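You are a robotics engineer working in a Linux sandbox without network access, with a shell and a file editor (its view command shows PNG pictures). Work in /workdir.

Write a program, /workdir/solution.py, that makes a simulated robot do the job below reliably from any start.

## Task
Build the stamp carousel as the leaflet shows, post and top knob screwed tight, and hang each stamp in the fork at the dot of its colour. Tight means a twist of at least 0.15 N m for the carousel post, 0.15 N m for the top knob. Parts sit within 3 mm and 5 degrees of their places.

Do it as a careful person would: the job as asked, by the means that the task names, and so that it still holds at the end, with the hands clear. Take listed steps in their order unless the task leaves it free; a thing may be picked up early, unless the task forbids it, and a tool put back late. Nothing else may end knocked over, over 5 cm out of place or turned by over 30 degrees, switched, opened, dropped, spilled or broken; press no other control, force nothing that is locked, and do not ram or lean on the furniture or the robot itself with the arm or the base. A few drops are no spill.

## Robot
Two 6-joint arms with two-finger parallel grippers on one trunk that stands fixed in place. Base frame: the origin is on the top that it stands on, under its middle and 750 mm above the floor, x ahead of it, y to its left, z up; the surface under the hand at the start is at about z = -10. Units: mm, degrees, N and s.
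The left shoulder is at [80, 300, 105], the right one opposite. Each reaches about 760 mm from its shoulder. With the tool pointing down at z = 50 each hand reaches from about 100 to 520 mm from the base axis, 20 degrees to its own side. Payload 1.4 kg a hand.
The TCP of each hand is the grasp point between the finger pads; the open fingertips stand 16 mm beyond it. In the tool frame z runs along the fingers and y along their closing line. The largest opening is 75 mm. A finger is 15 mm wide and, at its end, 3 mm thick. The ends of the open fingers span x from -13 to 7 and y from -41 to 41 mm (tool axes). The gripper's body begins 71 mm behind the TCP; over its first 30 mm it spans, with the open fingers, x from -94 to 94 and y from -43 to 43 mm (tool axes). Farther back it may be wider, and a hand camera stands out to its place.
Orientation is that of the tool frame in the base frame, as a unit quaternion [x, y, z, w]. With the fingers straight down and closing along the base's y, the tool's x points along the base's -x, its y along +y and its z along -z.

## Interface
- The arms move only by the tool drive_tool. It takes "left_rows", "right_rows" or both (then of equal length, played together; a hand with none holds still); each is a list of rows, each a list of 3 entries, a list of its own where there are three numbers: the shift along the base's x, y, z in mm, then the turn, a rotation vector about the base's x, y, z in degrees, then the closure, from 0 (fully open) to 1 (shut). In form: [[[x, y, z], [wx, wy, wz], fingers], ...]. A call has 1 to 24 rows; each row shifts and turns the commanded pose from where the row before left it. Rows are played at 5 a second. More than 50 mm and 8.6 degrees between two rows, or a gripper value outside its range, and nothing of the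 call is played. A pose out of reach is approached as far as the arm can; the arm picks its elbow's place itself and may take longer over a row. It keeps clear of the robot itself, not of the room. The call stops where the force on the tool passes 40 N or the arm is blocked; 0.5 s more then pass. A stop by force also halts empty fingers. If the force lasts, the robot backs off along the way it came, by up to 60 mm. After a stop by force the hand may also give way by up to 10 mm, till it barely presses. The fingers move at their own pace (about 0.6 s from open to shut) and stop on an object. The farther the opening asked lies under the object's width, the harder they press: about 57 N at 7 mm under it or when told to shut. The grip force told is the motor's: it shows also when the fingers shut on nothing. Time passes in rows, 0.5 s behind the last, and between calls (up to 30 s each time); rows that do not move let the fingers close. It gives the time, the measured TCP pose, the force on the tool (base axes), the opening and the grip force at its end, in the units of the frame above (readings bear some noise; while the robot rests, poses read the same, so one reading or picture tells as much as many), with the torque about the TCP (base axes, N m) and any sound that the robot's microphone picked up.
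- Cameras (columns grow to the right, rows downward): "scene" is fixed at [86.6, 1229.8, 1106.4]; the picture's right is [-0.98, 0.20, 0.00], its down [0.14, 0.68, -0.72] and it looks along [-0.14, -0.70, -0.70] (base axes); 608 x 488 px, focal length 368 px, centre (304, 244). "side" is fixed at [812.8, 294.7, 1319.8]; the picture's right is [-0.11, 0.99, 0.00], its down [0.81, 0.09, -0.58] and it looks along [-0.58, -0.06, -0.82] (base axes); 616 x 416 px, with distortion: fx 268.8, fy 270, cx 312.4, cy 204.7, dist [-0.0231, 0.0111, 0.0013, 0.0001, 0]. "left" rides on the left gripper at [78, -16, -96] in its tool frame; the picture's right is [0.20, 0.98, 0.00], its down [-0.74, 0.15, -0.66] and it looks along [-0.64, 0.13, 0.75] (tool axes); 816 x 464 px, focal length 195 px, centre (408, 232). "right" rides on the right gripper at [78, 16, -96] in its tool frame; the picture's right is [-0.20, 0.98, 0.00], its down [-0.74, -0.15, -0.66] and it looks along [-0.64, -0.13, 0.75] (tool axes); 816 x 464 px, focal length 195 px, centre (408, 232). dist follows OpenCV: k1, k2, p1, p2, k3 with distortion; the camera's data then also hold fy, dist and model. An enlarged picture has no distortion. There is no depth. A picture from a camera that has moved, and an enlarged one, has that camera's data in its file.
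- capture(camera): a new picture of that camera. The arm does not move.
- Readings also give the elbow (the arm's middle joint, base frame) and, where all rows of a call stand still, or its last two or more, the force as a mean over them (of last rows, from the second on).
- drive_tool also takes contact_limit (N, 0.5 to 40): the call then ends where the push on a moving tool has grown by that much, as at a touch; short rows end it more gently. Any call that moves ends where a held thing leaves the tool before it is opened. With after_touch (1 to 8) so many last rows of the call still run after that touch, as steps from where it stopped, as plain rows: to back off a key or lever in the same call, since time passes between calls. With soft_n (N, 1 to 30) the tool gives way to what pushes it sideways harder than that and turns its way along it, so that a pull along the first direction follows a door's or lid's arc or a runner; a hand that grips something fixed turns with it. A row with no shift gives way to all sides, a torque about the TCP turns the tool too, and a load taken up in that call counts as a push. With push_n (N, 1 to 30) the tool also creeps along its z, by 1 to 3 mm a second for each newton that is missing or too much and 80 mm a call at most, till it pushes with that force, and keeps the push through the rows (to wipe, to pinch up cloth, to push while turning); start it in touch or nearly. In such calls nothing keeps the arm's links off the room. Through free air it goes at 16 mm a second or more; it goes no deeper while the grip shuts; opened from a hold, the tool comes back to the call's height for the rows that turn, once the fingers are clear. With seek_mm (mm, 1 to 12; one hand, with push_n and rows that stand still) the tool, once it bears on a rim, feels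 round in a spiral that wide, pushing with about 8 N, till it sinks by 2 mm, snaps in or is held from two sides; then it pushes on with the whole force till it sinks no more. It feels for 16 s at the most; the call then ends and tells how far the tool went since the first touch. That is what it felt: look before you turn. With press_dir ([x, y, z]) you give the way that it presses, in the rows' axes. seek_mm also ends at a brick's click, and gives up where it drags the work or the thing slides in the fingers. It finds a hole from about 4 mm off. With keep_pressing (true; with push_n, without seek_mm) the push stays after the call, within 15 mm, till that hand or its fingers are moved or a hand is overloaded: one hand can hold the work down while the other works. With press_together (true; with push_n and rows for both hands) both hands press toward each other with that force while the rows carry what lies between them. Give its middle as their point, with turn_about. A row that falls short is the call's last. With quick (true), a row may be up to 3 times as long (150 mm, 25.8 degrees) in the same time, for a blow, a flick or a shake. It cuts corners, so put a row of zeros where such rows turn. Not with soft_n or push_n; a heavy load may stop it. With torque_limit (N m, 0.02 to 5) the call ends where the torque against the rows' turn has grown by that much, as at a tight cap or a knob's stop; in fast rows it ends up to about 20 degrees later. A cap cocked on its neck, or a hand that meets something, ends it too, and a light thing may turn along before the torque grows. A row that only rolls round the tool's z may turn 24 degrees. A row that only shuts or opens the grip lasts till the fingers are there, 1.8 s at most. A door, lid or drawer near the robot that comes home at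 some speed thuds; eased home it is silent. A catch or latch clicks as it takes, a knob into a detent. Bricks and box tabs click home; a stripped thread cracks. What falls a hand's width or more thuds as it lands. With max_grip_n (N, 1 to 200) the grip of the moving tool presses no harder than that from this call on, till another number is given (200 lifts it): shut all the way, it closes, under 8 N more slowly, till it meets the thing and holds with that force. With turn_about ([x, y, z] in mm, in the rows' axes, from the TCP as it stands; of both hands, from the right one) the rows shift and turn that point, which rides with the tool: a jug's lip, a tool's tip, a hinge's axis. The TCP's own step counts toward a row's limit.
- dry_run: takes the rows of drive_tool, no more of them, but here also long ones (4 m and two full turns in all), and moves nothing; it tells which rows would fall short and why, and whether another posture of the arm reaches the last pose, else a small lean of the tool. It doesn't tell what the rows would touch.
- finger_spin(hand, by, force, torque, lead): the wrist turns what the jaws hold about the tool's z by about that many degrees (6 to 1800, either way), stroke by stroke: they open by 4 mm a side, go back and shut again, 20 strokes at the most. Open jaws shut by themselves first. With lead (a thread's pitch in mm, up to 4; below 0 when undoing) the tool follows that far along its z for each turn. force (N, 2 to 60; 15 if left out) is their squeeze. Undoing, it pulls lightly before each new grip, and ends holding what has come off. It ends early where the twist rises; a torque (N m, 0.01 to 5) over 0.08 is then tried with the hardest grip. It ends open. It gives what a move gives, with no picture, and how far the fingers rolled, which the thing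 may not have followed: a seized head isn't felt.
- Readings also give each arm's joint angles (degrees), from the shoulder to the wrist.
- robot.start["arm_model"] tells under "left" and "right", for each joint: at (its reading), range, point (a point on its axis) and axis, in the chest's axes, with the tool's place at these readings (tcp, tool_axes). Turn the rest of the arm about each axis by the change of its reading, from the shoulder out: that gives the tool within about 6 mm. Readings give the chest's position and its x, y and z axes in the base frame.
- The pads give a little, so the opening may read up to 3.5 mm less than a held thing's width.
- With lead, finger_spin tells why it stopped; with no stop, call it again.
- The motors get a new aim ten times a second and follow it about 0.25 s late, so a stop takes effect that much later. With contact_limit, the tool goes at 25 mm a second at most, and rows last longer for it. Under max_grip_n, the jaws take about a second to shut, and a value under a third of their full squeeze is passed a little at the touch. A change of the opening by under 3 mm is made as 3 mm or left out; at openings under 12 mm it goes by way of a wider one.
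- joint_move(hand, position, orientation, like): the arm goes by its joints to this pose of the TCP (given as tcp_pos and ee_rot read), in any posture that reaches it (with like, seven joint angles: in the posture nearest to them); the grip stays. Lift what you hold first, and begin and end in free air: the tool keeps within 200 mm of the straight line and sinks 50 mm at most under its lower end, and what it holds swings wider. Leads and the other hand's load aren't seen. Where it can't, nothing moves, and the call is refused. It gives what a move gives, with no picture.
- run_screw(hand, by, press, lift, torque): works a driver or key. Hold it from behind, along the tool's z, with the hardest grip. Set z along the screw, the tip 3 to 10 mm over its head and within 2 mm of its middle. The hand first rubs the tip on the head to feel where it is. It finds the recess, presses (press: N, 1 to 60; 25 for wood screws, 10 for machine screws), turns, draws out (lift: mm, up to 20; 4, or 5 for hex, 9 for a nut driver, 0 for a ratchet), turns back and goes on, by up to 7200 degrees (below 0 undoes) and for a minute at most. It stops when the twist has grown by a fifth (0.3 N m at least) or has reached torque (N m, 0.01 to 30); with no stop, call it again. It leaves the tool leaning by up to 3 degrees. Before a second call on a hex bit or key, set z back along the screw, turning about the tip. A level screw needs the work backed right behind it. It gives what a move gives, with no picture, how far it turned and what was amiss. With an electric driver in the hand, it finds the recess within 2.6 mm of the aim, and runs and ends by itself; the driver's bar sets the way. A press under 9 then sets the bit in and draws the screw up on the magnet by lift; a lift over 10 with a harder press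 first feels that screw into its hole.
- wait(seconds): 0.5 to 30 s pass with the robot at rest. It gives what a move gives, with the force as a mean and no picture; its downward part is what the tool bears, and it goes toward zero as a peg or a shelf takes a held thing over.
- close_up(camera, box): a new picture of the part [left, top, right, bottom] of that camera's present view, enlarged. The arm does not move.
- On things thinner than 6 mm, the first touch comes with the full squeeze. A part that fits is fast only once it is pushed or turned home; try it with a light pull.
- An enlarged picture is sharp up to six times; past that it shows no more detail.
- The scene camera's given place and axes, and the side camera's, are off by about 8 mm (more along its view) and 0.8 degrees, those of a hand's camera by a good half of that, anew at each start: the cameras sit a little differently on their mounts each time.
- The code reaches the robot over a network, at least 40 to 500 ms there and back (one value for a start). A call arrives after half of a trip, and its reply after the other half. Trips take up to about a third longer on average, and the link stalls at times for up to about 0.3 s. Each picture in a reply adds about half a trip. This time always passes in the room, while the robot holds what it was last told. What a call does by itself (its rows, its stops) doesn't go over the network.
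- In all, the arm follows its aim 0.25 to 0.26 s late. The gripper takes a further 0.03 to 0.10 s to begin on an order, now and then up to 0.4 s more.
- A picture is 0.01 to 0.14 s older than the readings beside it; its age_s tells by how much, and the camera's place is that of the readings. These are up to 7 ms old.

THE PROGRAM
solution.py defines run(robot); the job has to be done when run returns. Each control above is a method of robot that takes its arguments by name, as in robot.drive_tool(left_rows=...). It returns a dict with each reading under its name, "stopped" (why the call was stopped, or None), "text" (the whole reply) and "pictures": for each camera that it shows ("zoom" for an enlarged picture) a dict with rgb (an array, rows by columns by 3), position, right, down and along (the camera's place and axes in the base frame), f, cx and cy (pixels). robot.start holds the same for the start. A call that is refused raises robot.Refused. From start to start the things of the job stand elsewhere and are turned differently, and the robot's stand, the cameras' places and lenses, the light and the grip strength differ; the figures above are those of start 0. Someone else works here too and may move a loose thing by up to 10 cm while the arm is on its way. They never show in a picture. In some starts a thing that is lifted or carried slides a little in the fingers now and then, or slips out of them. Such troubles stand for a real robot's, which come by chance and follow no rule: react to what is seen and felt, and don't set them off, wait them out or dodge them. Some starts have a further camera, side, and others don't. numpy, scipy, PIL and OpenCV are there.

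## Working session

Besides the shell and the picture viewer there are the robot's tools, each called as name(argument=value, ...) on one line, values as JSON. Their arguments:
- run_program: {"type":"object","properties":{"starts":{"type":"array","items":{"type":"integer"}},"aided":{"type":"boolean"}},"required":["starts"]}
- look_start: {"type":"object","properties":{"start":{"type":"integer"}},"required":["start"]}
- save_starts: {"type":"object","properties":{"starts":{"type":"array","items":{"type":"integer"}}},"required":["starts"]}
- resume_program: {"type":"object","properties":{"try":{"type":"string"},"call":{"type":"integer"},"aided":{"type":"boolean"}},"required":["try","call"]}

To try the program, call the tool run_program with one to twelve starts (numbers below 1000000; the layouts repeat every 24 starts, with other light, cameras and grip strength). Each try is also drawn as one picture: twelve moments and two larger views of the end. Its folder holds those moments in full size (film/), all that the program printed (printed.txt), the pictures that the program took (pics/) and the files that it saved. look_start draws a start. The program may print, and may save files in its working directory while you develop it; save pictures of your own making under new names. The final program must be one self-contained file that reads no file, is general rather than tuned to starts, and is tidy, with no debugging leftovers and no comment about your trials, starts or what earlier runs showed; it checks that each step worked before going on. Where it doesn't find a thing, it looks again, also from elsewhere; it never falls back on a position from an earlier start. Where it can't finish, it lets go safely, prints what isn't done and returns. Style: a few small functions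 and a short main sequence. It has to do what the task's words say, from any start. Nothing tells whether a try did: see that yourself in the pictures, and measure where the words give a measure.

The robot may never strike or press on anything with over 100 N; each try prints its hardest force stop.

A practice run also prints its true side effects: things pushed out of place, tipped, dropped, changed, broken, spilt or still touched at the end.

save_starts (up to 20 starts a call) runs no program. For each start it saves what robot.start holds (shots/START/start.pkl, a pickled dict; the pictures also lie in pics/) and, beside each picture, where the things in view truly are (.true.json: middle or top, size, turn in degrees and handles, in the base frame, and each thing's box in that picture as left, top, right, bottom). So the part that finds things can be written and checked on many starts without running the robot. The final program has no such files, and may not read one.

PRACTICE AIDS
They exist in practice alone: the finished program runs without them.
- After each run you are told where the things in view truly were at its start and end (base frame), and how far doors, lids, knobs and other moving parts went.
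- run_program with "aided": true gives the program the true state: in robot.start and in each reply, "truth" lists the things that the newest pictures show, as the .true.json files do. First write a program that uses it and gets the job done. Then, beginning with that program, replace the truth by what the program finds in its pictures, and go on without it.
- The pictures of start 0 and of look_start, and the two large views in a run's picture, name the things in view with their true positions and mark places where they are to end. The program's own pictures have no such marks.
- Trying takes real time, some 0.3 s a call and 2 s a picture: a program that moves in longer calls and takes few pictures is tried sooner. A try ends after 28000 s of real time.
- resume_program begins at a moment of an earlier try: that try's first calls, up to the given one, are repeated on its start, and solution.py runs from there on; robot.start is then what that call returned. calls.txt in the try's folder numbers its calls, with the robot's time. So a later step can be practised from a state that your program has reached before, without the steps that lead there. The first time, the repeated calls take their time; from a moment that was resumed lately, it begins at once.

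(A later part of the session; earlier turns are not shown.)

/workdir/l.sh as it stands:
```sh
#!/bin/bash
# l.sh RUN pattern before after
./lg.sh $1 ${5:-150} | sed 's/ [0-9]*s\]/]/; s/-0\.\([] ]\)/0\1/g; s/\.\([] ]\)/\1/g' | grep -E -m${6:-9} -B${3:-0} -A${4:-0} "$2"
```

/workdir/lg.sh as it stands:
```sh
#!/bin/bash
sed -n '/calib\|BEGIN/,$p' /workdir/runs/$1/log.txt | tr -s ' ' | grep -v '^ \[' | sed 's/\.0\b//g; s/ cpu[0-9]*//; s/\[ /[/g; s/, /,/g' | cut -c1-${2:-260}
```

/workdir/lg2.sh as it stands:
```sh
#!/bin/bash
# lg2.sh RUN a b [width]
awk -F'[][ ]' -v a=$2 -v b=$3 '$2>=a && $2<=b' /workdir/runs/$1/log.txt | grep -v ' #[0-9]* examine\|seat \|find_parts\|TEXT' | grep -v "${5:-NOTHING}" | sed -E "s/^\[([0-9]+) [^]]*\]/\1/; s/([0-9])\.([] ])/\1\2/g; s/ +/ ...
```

View /tmp/m.png

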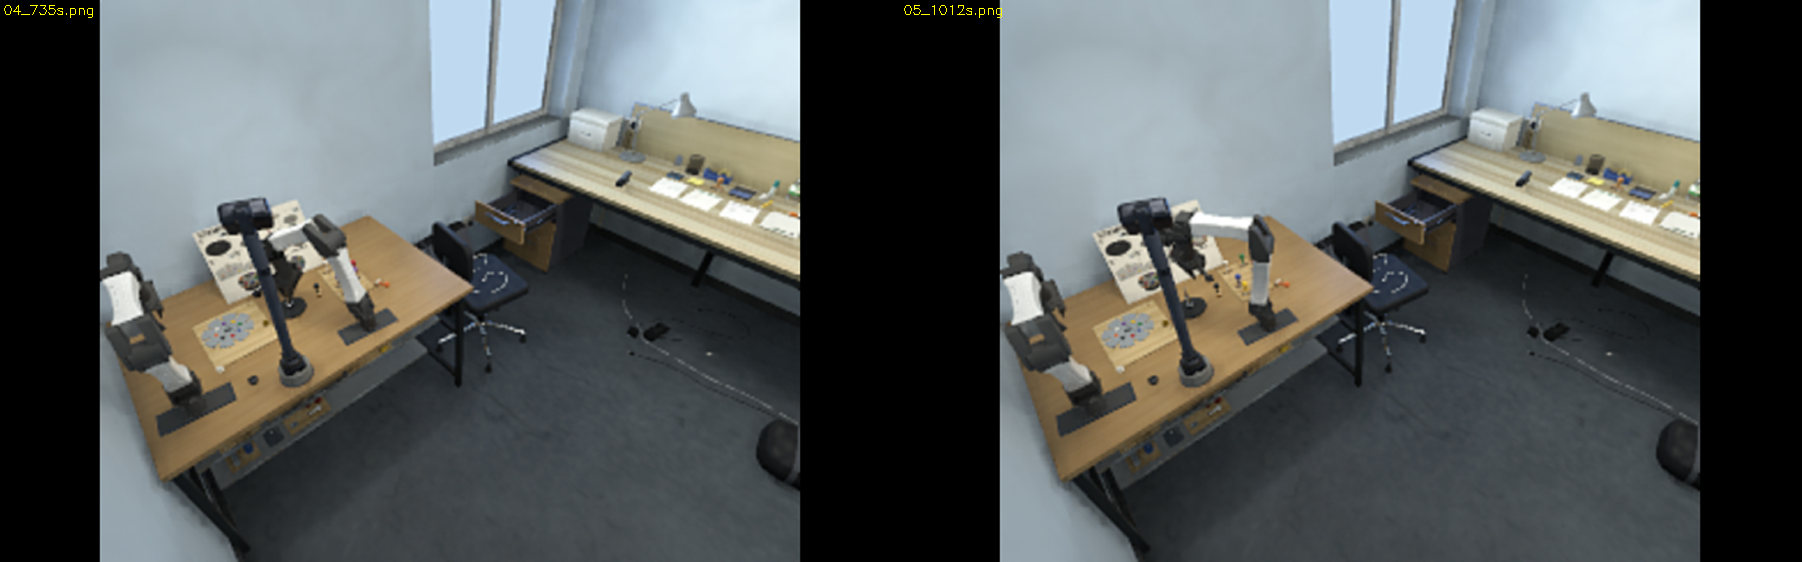

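```bash
cd /workdir && ./l.sh 050_start355 'grasp drag|DONE recover blue|DROP blue' 0 0 110 80 | grep -v '^--' | tr '\n' ';'; echo; ./lg2.sh 050_start363 938 950 150;  ./lg2.sh 050_start363 1138 1147 150; ./lg2.sh 050_start354 1296 1310 150; ./lg2.sh 050_start354 1752 1763 150
```

```text
[1054] DROP blue stamp 1 [264 -283 65];[1134] DONE recover blue stamp:[289,-235,11] y-23 t100;[1211] DONE recover blue stamp:[289,-235,11] y-23 t100;[1282] DONE recover blue stamp:[289,-235,11] y-23 t100;[1353] DONE recover blue stamp:[289,-235,11] y-23 t100;[1424] DONE recover blue stamp:[289,-235,11] y-23 t100;[1495] DONE recover blue stamp:[289,-235,11] y-23 t100;[1566] DONE recover blue stamp:[289,-235,11] y-23 t100;[1637] DONE recover blue stamp:[289,-235,11] y-23 t100;[1708] DONE recover blue stamp:[289,-235,11] y-23 t100;[1879] grasp drag_out right 0 270 cost -79;[2378] grasp drag_out right -12 300 cost 79;
944 examine green stamp [353 -182 20] off 15.0 FOUND err [-8 3 -1] y-1 t98 lean 99 votes [-1.49, -1.42]
944 tried 1.39/99 1.08/99 0.96/95 0.96/98 0.93/99 0.89/101 0.87/84
944 DONE recover green stamp:[316.0, -169.0, 11.0] y-126.0 t98
944 BEGIN install green stamp
944 TROUBLE no grasp within reach ['build,attempt,install,hang,fetch,set_aside,cheapest']
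944 TROUBLE no grasp within reach ['attempt,install,hang,fetch,set_aside,drag_out,cheapest']
944 grasp drag_out left 32 285 cost -10
946 #182 refit green stamp 0.60 at [309.8 -157.8 17.8] lean 99.0 moved [1.4 -4.7 -1.4 0.6 -0.6 0.1] err [-7 -1 -2] y-0 t98
948 rock settle [318.3 -160.7 18.5] [-0 -1 1.5 -0.2 -0.1 0] [-1 1 -0] 56.1
1138 rock settle [250.9 3 34] [-0.9 -0.3 7.5 -0.7 0.1 -0.1] [-2 5 5] 38.8
1139 rock settle [251.3 2.8 33.7] [-0.5 -0.5 7.1 -0.9 -0.1 -0] [-0 0 8] 38.8
1140 rock settle [251.1 2.4 33.2] [-0.7 -0.9 6.7 -0.9 0.3 -0.1] [0 1 7] 38.8
1141 rock settle [251.4 2 33.3] [-0.4 -1.4 6.8 -0.8 0.4 -0.2] [-1 2 6] 38.8
1142 rock settle [251.3 1.4 33] [-0.6 -1.9 6.5 -1 0.5 -0.3] [-0 -0 8] 38.8
1143 rock settle [252 1.7 32.8] [0.2 -1.7 6.3 -1.1 0.3 0] [-2 4 7] 38.8
1144 TROUBLE stopped in row 1 (left hand): the held thing left the tool; the commanded pose is now the measured one ['fetch,set_aside,pick,clasp,pinch
1144 BEGIN recover green stamp
1300 examine white stamp [465 -13 12] off 66.0 no votes [0.0, 0.0, 0.0, 0.0, 0.0, 0.0, 0.0, 0.0, 0.0, 0.09]
1300 tried 0.84/1 0.82/0 0.71/0 0.68/97 0.65/85 0.64/110 0.63/113
1300 tried 0.76/1 0.76/0 0.63/0 0.61/85 0.57/86 0.56/110 0.55/87
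1300 tried 0.67/0 0.65/0 0.61/109 0.60/1 0.58/102 0.57/109 0.54/109
1300 tried 0.83/0 0.79/1 0.69/109 0.66/102 0.65/93 0.65/0 0.64/109
1300 tried 0.70/112 0.67/0 0.67/0 0.67/0 0.64/84 0.63/110 0.63/84
1304 examine white stamp [403 -64 20] off 26.0 FOUND err [-4 3 3] y3 t103 lean 103 votes [0.95, 1.1]
1304 tried 1.49/103 1.26/102 1.17/99 1.12/96 1.11/107 0.98/110 0.93/0
1304 DONE recover white stamp:[407.0, -45.0, 15.0] y100.0 t103
1304 BEGIN install white stamp
1304 TROUBLE no grasp within reach ['build,attempt,install,hang,fetch,set_aside,cheapest']
1304 grasp drag_out left 24 300 cost -8
1306 #300 refit white stamp 0.53 at [393.1 -4.7 25.6] lean 103.0 moved [-1.9 2 -1.2 0.2 -3.3 -0.5] err [-4 5 2] y-10 t103
1308 rock settle [400.5 -48.6 21.6] [-0.5 0.6 0.4 -0 -0.1 0.1] [-5 5 -2] 40.0
1758 examine purple stamp [274 -10 20] off 19.0 FOUND err [0 2 -2] y-3 t77 lean 74 votes [-1.41, -1.89, -1.89, -1.08, -1.09, -1.28]
1758 tried 1.13/78 1.01/88 0.99/73 0.91/97 0.90/94 0.89/109 0.89/84
1758 tried 1.11/74 1.07/74 1.03/85 0.92/97 0.89/84 0.83/84 0.82/102
1758 tried 1.23/74 1.17/74 0.95/88 0.89/82 0.88/85 0.84/102 0.84/100
1758 DONE recover purple stamp:[291.0, -1.0, 15.0] y134.0 t77
1758 BEGIN install purple stamp
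1758 grasp set_aside left 32 120 cost 35
1761 #418 refit purple stamp 0.51 at [309.2 24.6 7.4] lean 74.2 moved [-0.2 -0.4 0.9 -2.7 -3.3 2] err [0 1 -1] y-1 t77
1762 rock settle [241.3 -25 49.6] [-0.2 -0.7 0.4 0.3 0.2 -0.1] [-0 -5 0] 39.5
```

```bash
cd /workdir && ls && wc -l src/*.py && cat mk.sh ed.py
```

```text
__pycache__
dev
ed.py
l.sh
lay.py
lg.sh
lg2.sh
lint.py
mk.sh
mont.py
pics
plan.py
pv.py
r.sh
runs
shots
solution.py
solution_035_clean.py
solution_037_clean.py
solution_046_clean.py
solution_049_clean.py
src
src_bak22
src_bak25
src_bak28
src_bak31
src_bak34
src_bak35
src_bak37
src_bak43
src_bak46
src_bak49
start0
v.sh
  126 src/10_geom.py
   56 src/15_kin.py
  165 src/20_arm.py
  207 src/25_parts.py
  194 src/30_view.py
  108 src/35_calib.py
  231 src/40_plan.py
   83 src/50_survey.py
  135 src/55_find.py
  242 src/60_skills.py
  170 src/70_build.py
  152 src/80_main.py
 1869 total
#!/bin/bash
cd /workdir; cat "$@" > solution.py; python3 -m py_compile solution.py
def sub(p,*pairs):
    p='/workdir/'+p;s=open(p).read()
    for a,b in zip(pairs[::2],pairs[1::2]):
        assert s.count(a)==1,(p,a,s.count(a));s=s.replace(a,b)
    open(p,'w').write(s)
def redef(p,name,new):
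    """replace a top-level def/class"""
    import re
    p='/workdir/'+p;s=open(p).read();m=re.search(r'^(def|class) '+name+r'\b.*?(?=^\S|\Z)',s,re.S|re.M);assert m,name
    open(p,'w').write(s[:m.start()]+(new.strip('\n')+'\n\n\n' if new.strip() else '')+s[m.end():])
def method(p,name,new,nth=0):
    """replace a method"""
    import re
    p='/workdir/'+p;s=open(p).read();m=list(re.finditer(r'^    def '+name+r'\b.*?\n(?=\n    \S|\n\n|\n*\Z)',s,re.S|re.M))[nth]
    open(p,'w').write(s[:m.start()]+(new.strip('\n')+'\n'+s[m.end():] if new.strip() else s[m.end()+1:]))
```

```bash
cd /workdir && cat src/10_geom.py src/15_kin.py src/20_arm.py
```

```text
"""Builds the stamp carousel and hangs the stamps, guided by the hand cameras.

Poses are 4x4 matrices in a frame like the base frame, but with the desk top at z = 0.
A part's own frame has its origin in the middle of its underside and z along its axis.
Lengths are in mm and angles in degrees.
"""
import copy
from collections import Counter
from contextlib import suppress
from functools import cached_property
from itertools import islice, product
from operator import itemgetter

import cv2
import numpy as np
from scipy import ndimage
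from scipy.optimize import least_squares
from scipy.spatial.transform import Rotation

EX, EY, EZ = AXES = np.eye(3)


class Trouble(Exception):
    """A step did not work out."""


class NoWay(Trouble):
    """A move was not begun, since it could not be planned."""


# ---------------------------------------------------------------- geometry

def norm(v):
    return np.sqrt(np.einsum("...i,...i", v, v))


def unit(v):
    return v / (norm(v)[..., None] + 1e-12)


def pose(position=(0, 0, 0), turn=(0, 0, 0)):
    """Poses from positions and rotation vectors."""
    position, turn = np.broadcast_arrays(position, turn)
    matrices = Rotation.from_rotvec(np.radians(turn).reshape(-1, 3)).as_matrix()
    T = np.zeros(turn.shape[:-1] + (4, 4))
    T[..., :3, :3], T[..., :3, 3], T[..., 3, 3] = matrices.reshape(turn.shape + (3,)), position, 1
    return T


def turned(axis, angle, position=(0, 0, 0)):
    return pose(position, np.multiply.outer(angle, axis))


def lifted(T, height):
    return pose(np.multiply.outer(height, EZ)) @ T


def inv(T):
    return np.linalg.inv(T)


def apply(T, points):
    return np.asarray(points) @ T[:3, :3].T + T[:3, 3]


def nudged(T, twist):
    """T shifted by twist[:3] and turned about its own origin by twist[3:]."""
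    out = pose(turn=twist[..., 3:]) @ T
    out[..., :3, 3] = T[..., :3, 3] + twist[..., :3]
    return out


def twist_between(A, B):
    turn = Rotation.from_matrix((B @ inv(A))[..., :3, :3]).as_rotvec(degrees=True)
    return np.concatenate([B[..., :3, 3] - A[..., :3, 3], turn], -1)


def aligned(T, axis=EZ):
    """T with its z turned onto an axis the short way."""
    cross = np.cross(T[:3, 2], axis)
    angle = np.degrees(np.arctan2(norm(cross), T[:3, 2] @ axis))
    return nudged(T, np.r_[0, 0, 0, angle * unit(cross + 1e-9 * T[:3, 0])])


def tipped(T, angle):
    """T as it is, and tipped to eight sides."""
    return nudged(T, np.c_[np.zeros((9, 3)), np.r_[[0 * EZ], angle * heading(45 * np.arange(8))]])


def lean(T):
    return np.degrees(np.arccos(np.clip(T[..., 2, 2], -1, 1)))


def heading(angle):
    a = np.radians(angle)
    return np.stack([np.cos(a), np.sin(a), 0 * a], -1)


def bearing(v):
    return np.degrees(np.arctan2(v[..., 1], v[..., 0]))


def grid(*axes):
    return np.stack(np.meshgrid(*axes, indexing="ij"), -1).reshape(-1, len(axes)).astype(float)


def segments(corners, step):
    """Points along a polyline, with its direction at each."""
    corners = np.asarray(corners, float)
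    points, along = [], []
    for a, b in zip(corners, corners[1:]):
        n = max(1, int(norm(b - a) / step))
        points.append(a + np.outer((np.arange(n) + .5) / n, b - a))
        along.append(np.tile(unit(b - a), (n, 1)))
    return np.vstack(points), np.vstack(along)


def circle(centre, radius, step):
    angles = np.linspace(0, 360, max(12, int(6.3 * radius / step)), endpoint=False)
    return centre + radius * heading(angles), heading(angles + 90)


def joined(edges):
    return tuple(np.vstack(column) for column in zip(*edges))


# ---------------------------------------------------------------- kinematics

JOINTS = [((0, 0, 0), EZ), ((20, 0, 0), EY), ((0, 0, 264), EY),
          ((245, 0, 60), EY), ((74, 0, 0), EZ), ((0, 0, 0), EX)]
FLANGE = pose((166.3, 0, -44), (0, 90, 0))
LOWEST = np.array([-140, -80, -58, -85, -85, -116])
HIGHEST = np.array([140, 110, 82, 86, 85, 116])
MASSES = [(0, (0, 0, 0)), (1.3, (0, 0, 132)), (1, (122, 0, 30)),
          (.45, (74, 0, 0)), (.9, (56, 0, 0)), (.2, (86, 0, -44))]


def links(q):
    """The poses of the six links and of the tool, from the shoulder's mount."""
    T, frames = np.eye(4), []
    for angle, (offset, axis) in zip(np.moveaxis(q, -1, 0), JOINTS):
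        T = T @ turned(axis, angle, offset)
        frames.append(T)
    return frames + [T @ FLANGE]


def joints(T):
    """The angles that give a tool pose; the elbow comes out straight where it is too far."""
    W = T @ inv(FLANGE)
    wrist = W[..., :3, 3]
    swing = bearing(wrist)
    R = turned(EZ, -swing) @ W
    pitch = np.arctan2(-R[..., 2, 0], R[..., 0, 0])
    yaw = np.arcsin(np.clip(R[..., 1, 0], -1, 1))
    roll = np.arctan2(-R[..., 1, 2], R[..., 1, 1])
    out = norm(wrist[..., :2]) - 20 - 74 * np.cos(pitch)
    up = wrist[..., 2] + 74 * np.sin(pitch)
    upper, fore = 264, np.hypot(245, 60)
    bend = np.arccos(np.clip((out ** 2 + up ** 2 - upper ** 2 - fore ** 2) / (2 * upper * fore), -1, 1))
    shoulder = np.arctan2(out, up) - np.arctan2(fore * np.sin(bend), upper + fore * np.cos(bend))
    elbow = bend - np.arctan2(245, 60)
    angles = np.radians(swing), shoulder, elbow, pitch - shoulder - elbow, yaw, roll
    return np.degrees(np.stack(angles, -1))


def slack(q):
    return np.minimum(q - LOWEST, HIGHEST - q).min(-1)


def torques(frames, point, force, carried_by=6):
    """The joints' torques (N m) under a force at a point."""
    moments = [(np.cross(point - T[..., :3, 3], force) * (T[..., :3, :3] @ axis)).sum(-1)
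               for T, (_, axis) in zip(frames, JOINTS)]
    return np.stack(moments, -1) / 1000 * (np.arange(6) < carried_by)


def weight(q):
    frames = links(q)
    return sum(torques(frames, frames[i][..., :3, :] @ (*centre, 1), -9.81 * mass * EZ, i + 1)
               for i, (mass, centre) in enumerate(MASSES) if mass)


# ---------------------------------------------------------------- arms

# An arm's calibration, by rows: joint offsets, sag per N m, play, mount twist, camera twist.
USUAL = np.array([[0, 0, 0, -1, 0, 0], [0, .04, .06, .22, .85, 0], [.15, 0, 0, .1, .15, .3],
                  [0, 0, 5, 0, -.8, 0], [0, 0, 0, 0, 0, 0]])
SPREAD = np.array([[.7, .7, .7, 2.5, 2.5, 2.5], [0, .04, .08, .3, .5, 0], [.07, .03, .03, .07, .1, .2],
                   [3, 3, 6, .5, .5, .1], [4, 4, 4, .5, .5, .5]])
CAMERAS = {"left": pose((77.9, -16.6, -96.8), (-34.32, -27.94, 74.72)),
           "right": pose((78.7, 17.3, -96.9), (-29.5, -36.24, 96.83))}
STIFFNESS = np.radians([80, 80, 80, 10, 10, 10])
ROCKING = np.outer(np.r_[np.repeat(1.9 * (-.9) ** np.arange(11), 2), 0, 0], (-1, -1, 1, -1, 1, -1))
WIDE_OPEN = 75


class Arm:
    """Moves an arm by its true joint angles, q, making up for its errors and its friction."""

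    def __init__(self, robot, name, commands):
        self.robot, self.name = robot, name
        self.commands = commands  # the commanded poses of both arms, since a stop of either resets both
        self.nominal_mount = pose((60, 300 if name == "left" else -300, 105))
        self.calibration, self.play, self.load = USUAL.copy(), np.zeros(6), None
        self.bias, self.balance = np.zeros(6), np.ones(3)
        self.motors = self.aim = self.reading(robot.start)
        self.gap = self.opening = robot.start[name + "_finger_gap"]
        self.ready, self.twist = False, 0
        self.berth, self.haven, self.shunned = self.q, self.tool, []

    @property
    def mount(self):
        return nudged(self.nominal_mount, self.calibration[3])

    @property
    def camera(self):
        return nudged(CAMERAS[self.name], self.calibration[4])

    @property
    def q(self):
        return self.motors + self.error(self.motors, self.play)

    @property
    def tool(self):
        return self.tool_at(self.motors, self.play)

    def error(self, motors, play):
        offset, sag, backlash = self.calibration[:3]
        return offset + sag * weight(motors) - backlash * play

    def tool_at(self, motors, play):
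        return self.mount @ links(motors + self.error(motors, play))[-1]

    def solve(self, T):
        return joints(inv(self.mount) @ T)

    def slack(self, q):
        return slack(q - self.calibration[0])

    def aversion(self, q):
        """About how many setbacks there were with the arm near these angles."""
        return sum(np.exp(-(norm(q - angles) / 35) ** 2) for angles in self.shunned)

    def lead(self, q, sense, press=0):
        """How far each motor's aim must lead for the joint to move up (sense 1) or down (-1), pressing down (N)."""
        frames, carried = links(q), self.load.newtons if self.load else 0
        load = torques(frames, frames[-1][..., :3, 3], (press - carried) * EZ)
        band = [.4, .31, .34, .6, .7, .75] + abs(weight(q) + load) * [0, .115, .125, .65, .72, 0]
        return sense * band + self.bias - (.03 * weight(q) + load) / STIFFNESS

    def reading(self, reply):
        turn = Rotation.from_quat(reply[self.name + "_ee_rot"]).as_rotvec(degrees=True)
        return joints(inv(self.nominal_mount) @ pose(reply[self.name + "_tcp_pos"], turn))

    def take(self, reply):
        motors = self.reading(reply)
        self.play = np.clip(self.play + 4 * np.sign(self.aim - motors) * abs(motors - self.motors), -1, 1)
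        self.motors, self.gap = motors, reply[self.name + "_finger_gap"]
        self.twist = reply[self.name + "_wrist_torque"][2]
        if self.load:
            self.load.T = self.tool @ self.load.in_hand

    def reset_aim(self):
        """Makes the commanded pose known again by setting it to where the arm is."""
        self.aim = np.clip(self.motors, LOWEST - 1, HIGHEST + 1)
        T = self.commands[self.name] = self.nominal_mount @ links(self.aim)[-1]
        like = self.robot.wait(seconds=.5)[self.name + "_joint angles"]
        with suppress(self.robot.Refused):
            self.take(self.robot.joint_move(hand=self.name, position=T[:3, 3].tolist(), like=like,
                                            orientation=Rotation.from_matrix(T[:3, :3]).as_quat().tolist()))

    def row(self, aim):
        """The row that leads to an aim, rounded as the robot rounds it so that no error adds up."""
        command = self.commands[self.name]
        step = twist_between(command, self.nominal_mount @ links(aim)[-1])
        shift, turn = step[:3].round(1), step[3:].round(2)
        self.aim, self.commands[self.name] = aim, nudged(command, np.r_[shift, turn])
        return [shift.tolist(), turn.tolist(), float(np.clip(1 - self.opening / WIDE_OPEN, 0, 1))]

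    def drive(self, aims, **options):
        """Plays motor aims, one to a row."""
        if self.name not in self.commands:
            self.reset_aim()
        for first in range(0, len(aims), 24):
            rows = [self.row(aim) for aim in aims[first:first + 24]]
            reply = self.robot.drive_tool(**{self.name + "_rows": rows}, **options)
            self.take(reply)
            if reply["stopped"] or "out of reach" in reply["text"]:
                self.aim = self.motors
                self.commands.clear()
                raise Trouble(reply["stopped"] or "out of reach")

    def paced(self, aims, pace):
        """Evenly spaced aims along a chain of them, then a short rest."""
        aims = resampled(np.vstack([self.aim, aims]), 8 * len(aims))
        T = links(aims)[-1]
        steps = twist_between(T[:-1], T[1:])
        way = np.r_[0, np.cumsum(np.maximum(norm(steps[:, :3]) / 45, norm(steps[:, 3:]) / 8) + 1e-6)]
        return np.vstack([resampled(aims, int(way[-1] / pace) + 1, way)[1:]] + 4 * [aims[-1]])

    def aims(self, q, sense, press=0):
        if self.slack(q).min() < -6:
            raise Trouble("out of reach")
        return np.clip(q - self.error(q, sense) + self.lead(q, sense, press), LOWEST - 1.8, HIGHEST + 1.8)

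    def follow(self, path, pace=1., press=0, **options):
        sense = np.zeros((len(path) + 1, 6))
        for i, step in enumerate(np.diff(np.vstack([self.q, path]), axis=0)):
            sense[i + 1] = np.clip(sense[i] + step / .15, -1, 1)
        self.drive(self.paced(self.aims(path, sense[1:], press), pace), **options)

    def through(self, poses, pace=.25, **options):
        self.follow(self.solve(poses), pace, **options)

    def line(self, goal, pace=.25):
        self.through(nudged(self.tool, np.outer(np.linspace(0, 1, 13)[1:], twist_between(self.tool, goal))), pace)

    def rock(self, goal):
        """Eases the tool onto a nearby pose with small fading swings, which cancel the friction."""
        self.drive(self.aims(self.solve(goal), ROCKING), quick=True)
        self.play = np.zeros(6)

    def settle(self, goal, tolerance=1.5):
        """Brings the tool to a pose in free air."""
        if norm(twist_between(self.tool, goal)) > 6:
            self.line(goal)
        misses = []
        while not misses or misses[-1] > tolerance + (len(misses) / 5) ** 2:
            if len(misses) > 2 and min(misses[-3:]) > 8:
                raise Trouble("the hand is blocked")
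            self.rock(goal)
            self.bias += (self.aim - self.motors - self.lead(self.q, 0)).clip(-1, 1) / (2.2 + len(misses))
            misses.append(norm(twist_between(self.tool, goal)))

    def grip(self, opening, force=200):
        self.opening = opening
        self.drive(3 * [self.aim], max_grip_n=force)

    def pinches(self, part):
        return -4 < self.gap - part.width < 2


def resampled(path, steps, way=None):
    way = np.arange(len(path)) if way is None else way
    return np.stack([np.interp(np.linspace(0, way[-1], steps + 1), way, column) for column in path.T], -1)
```

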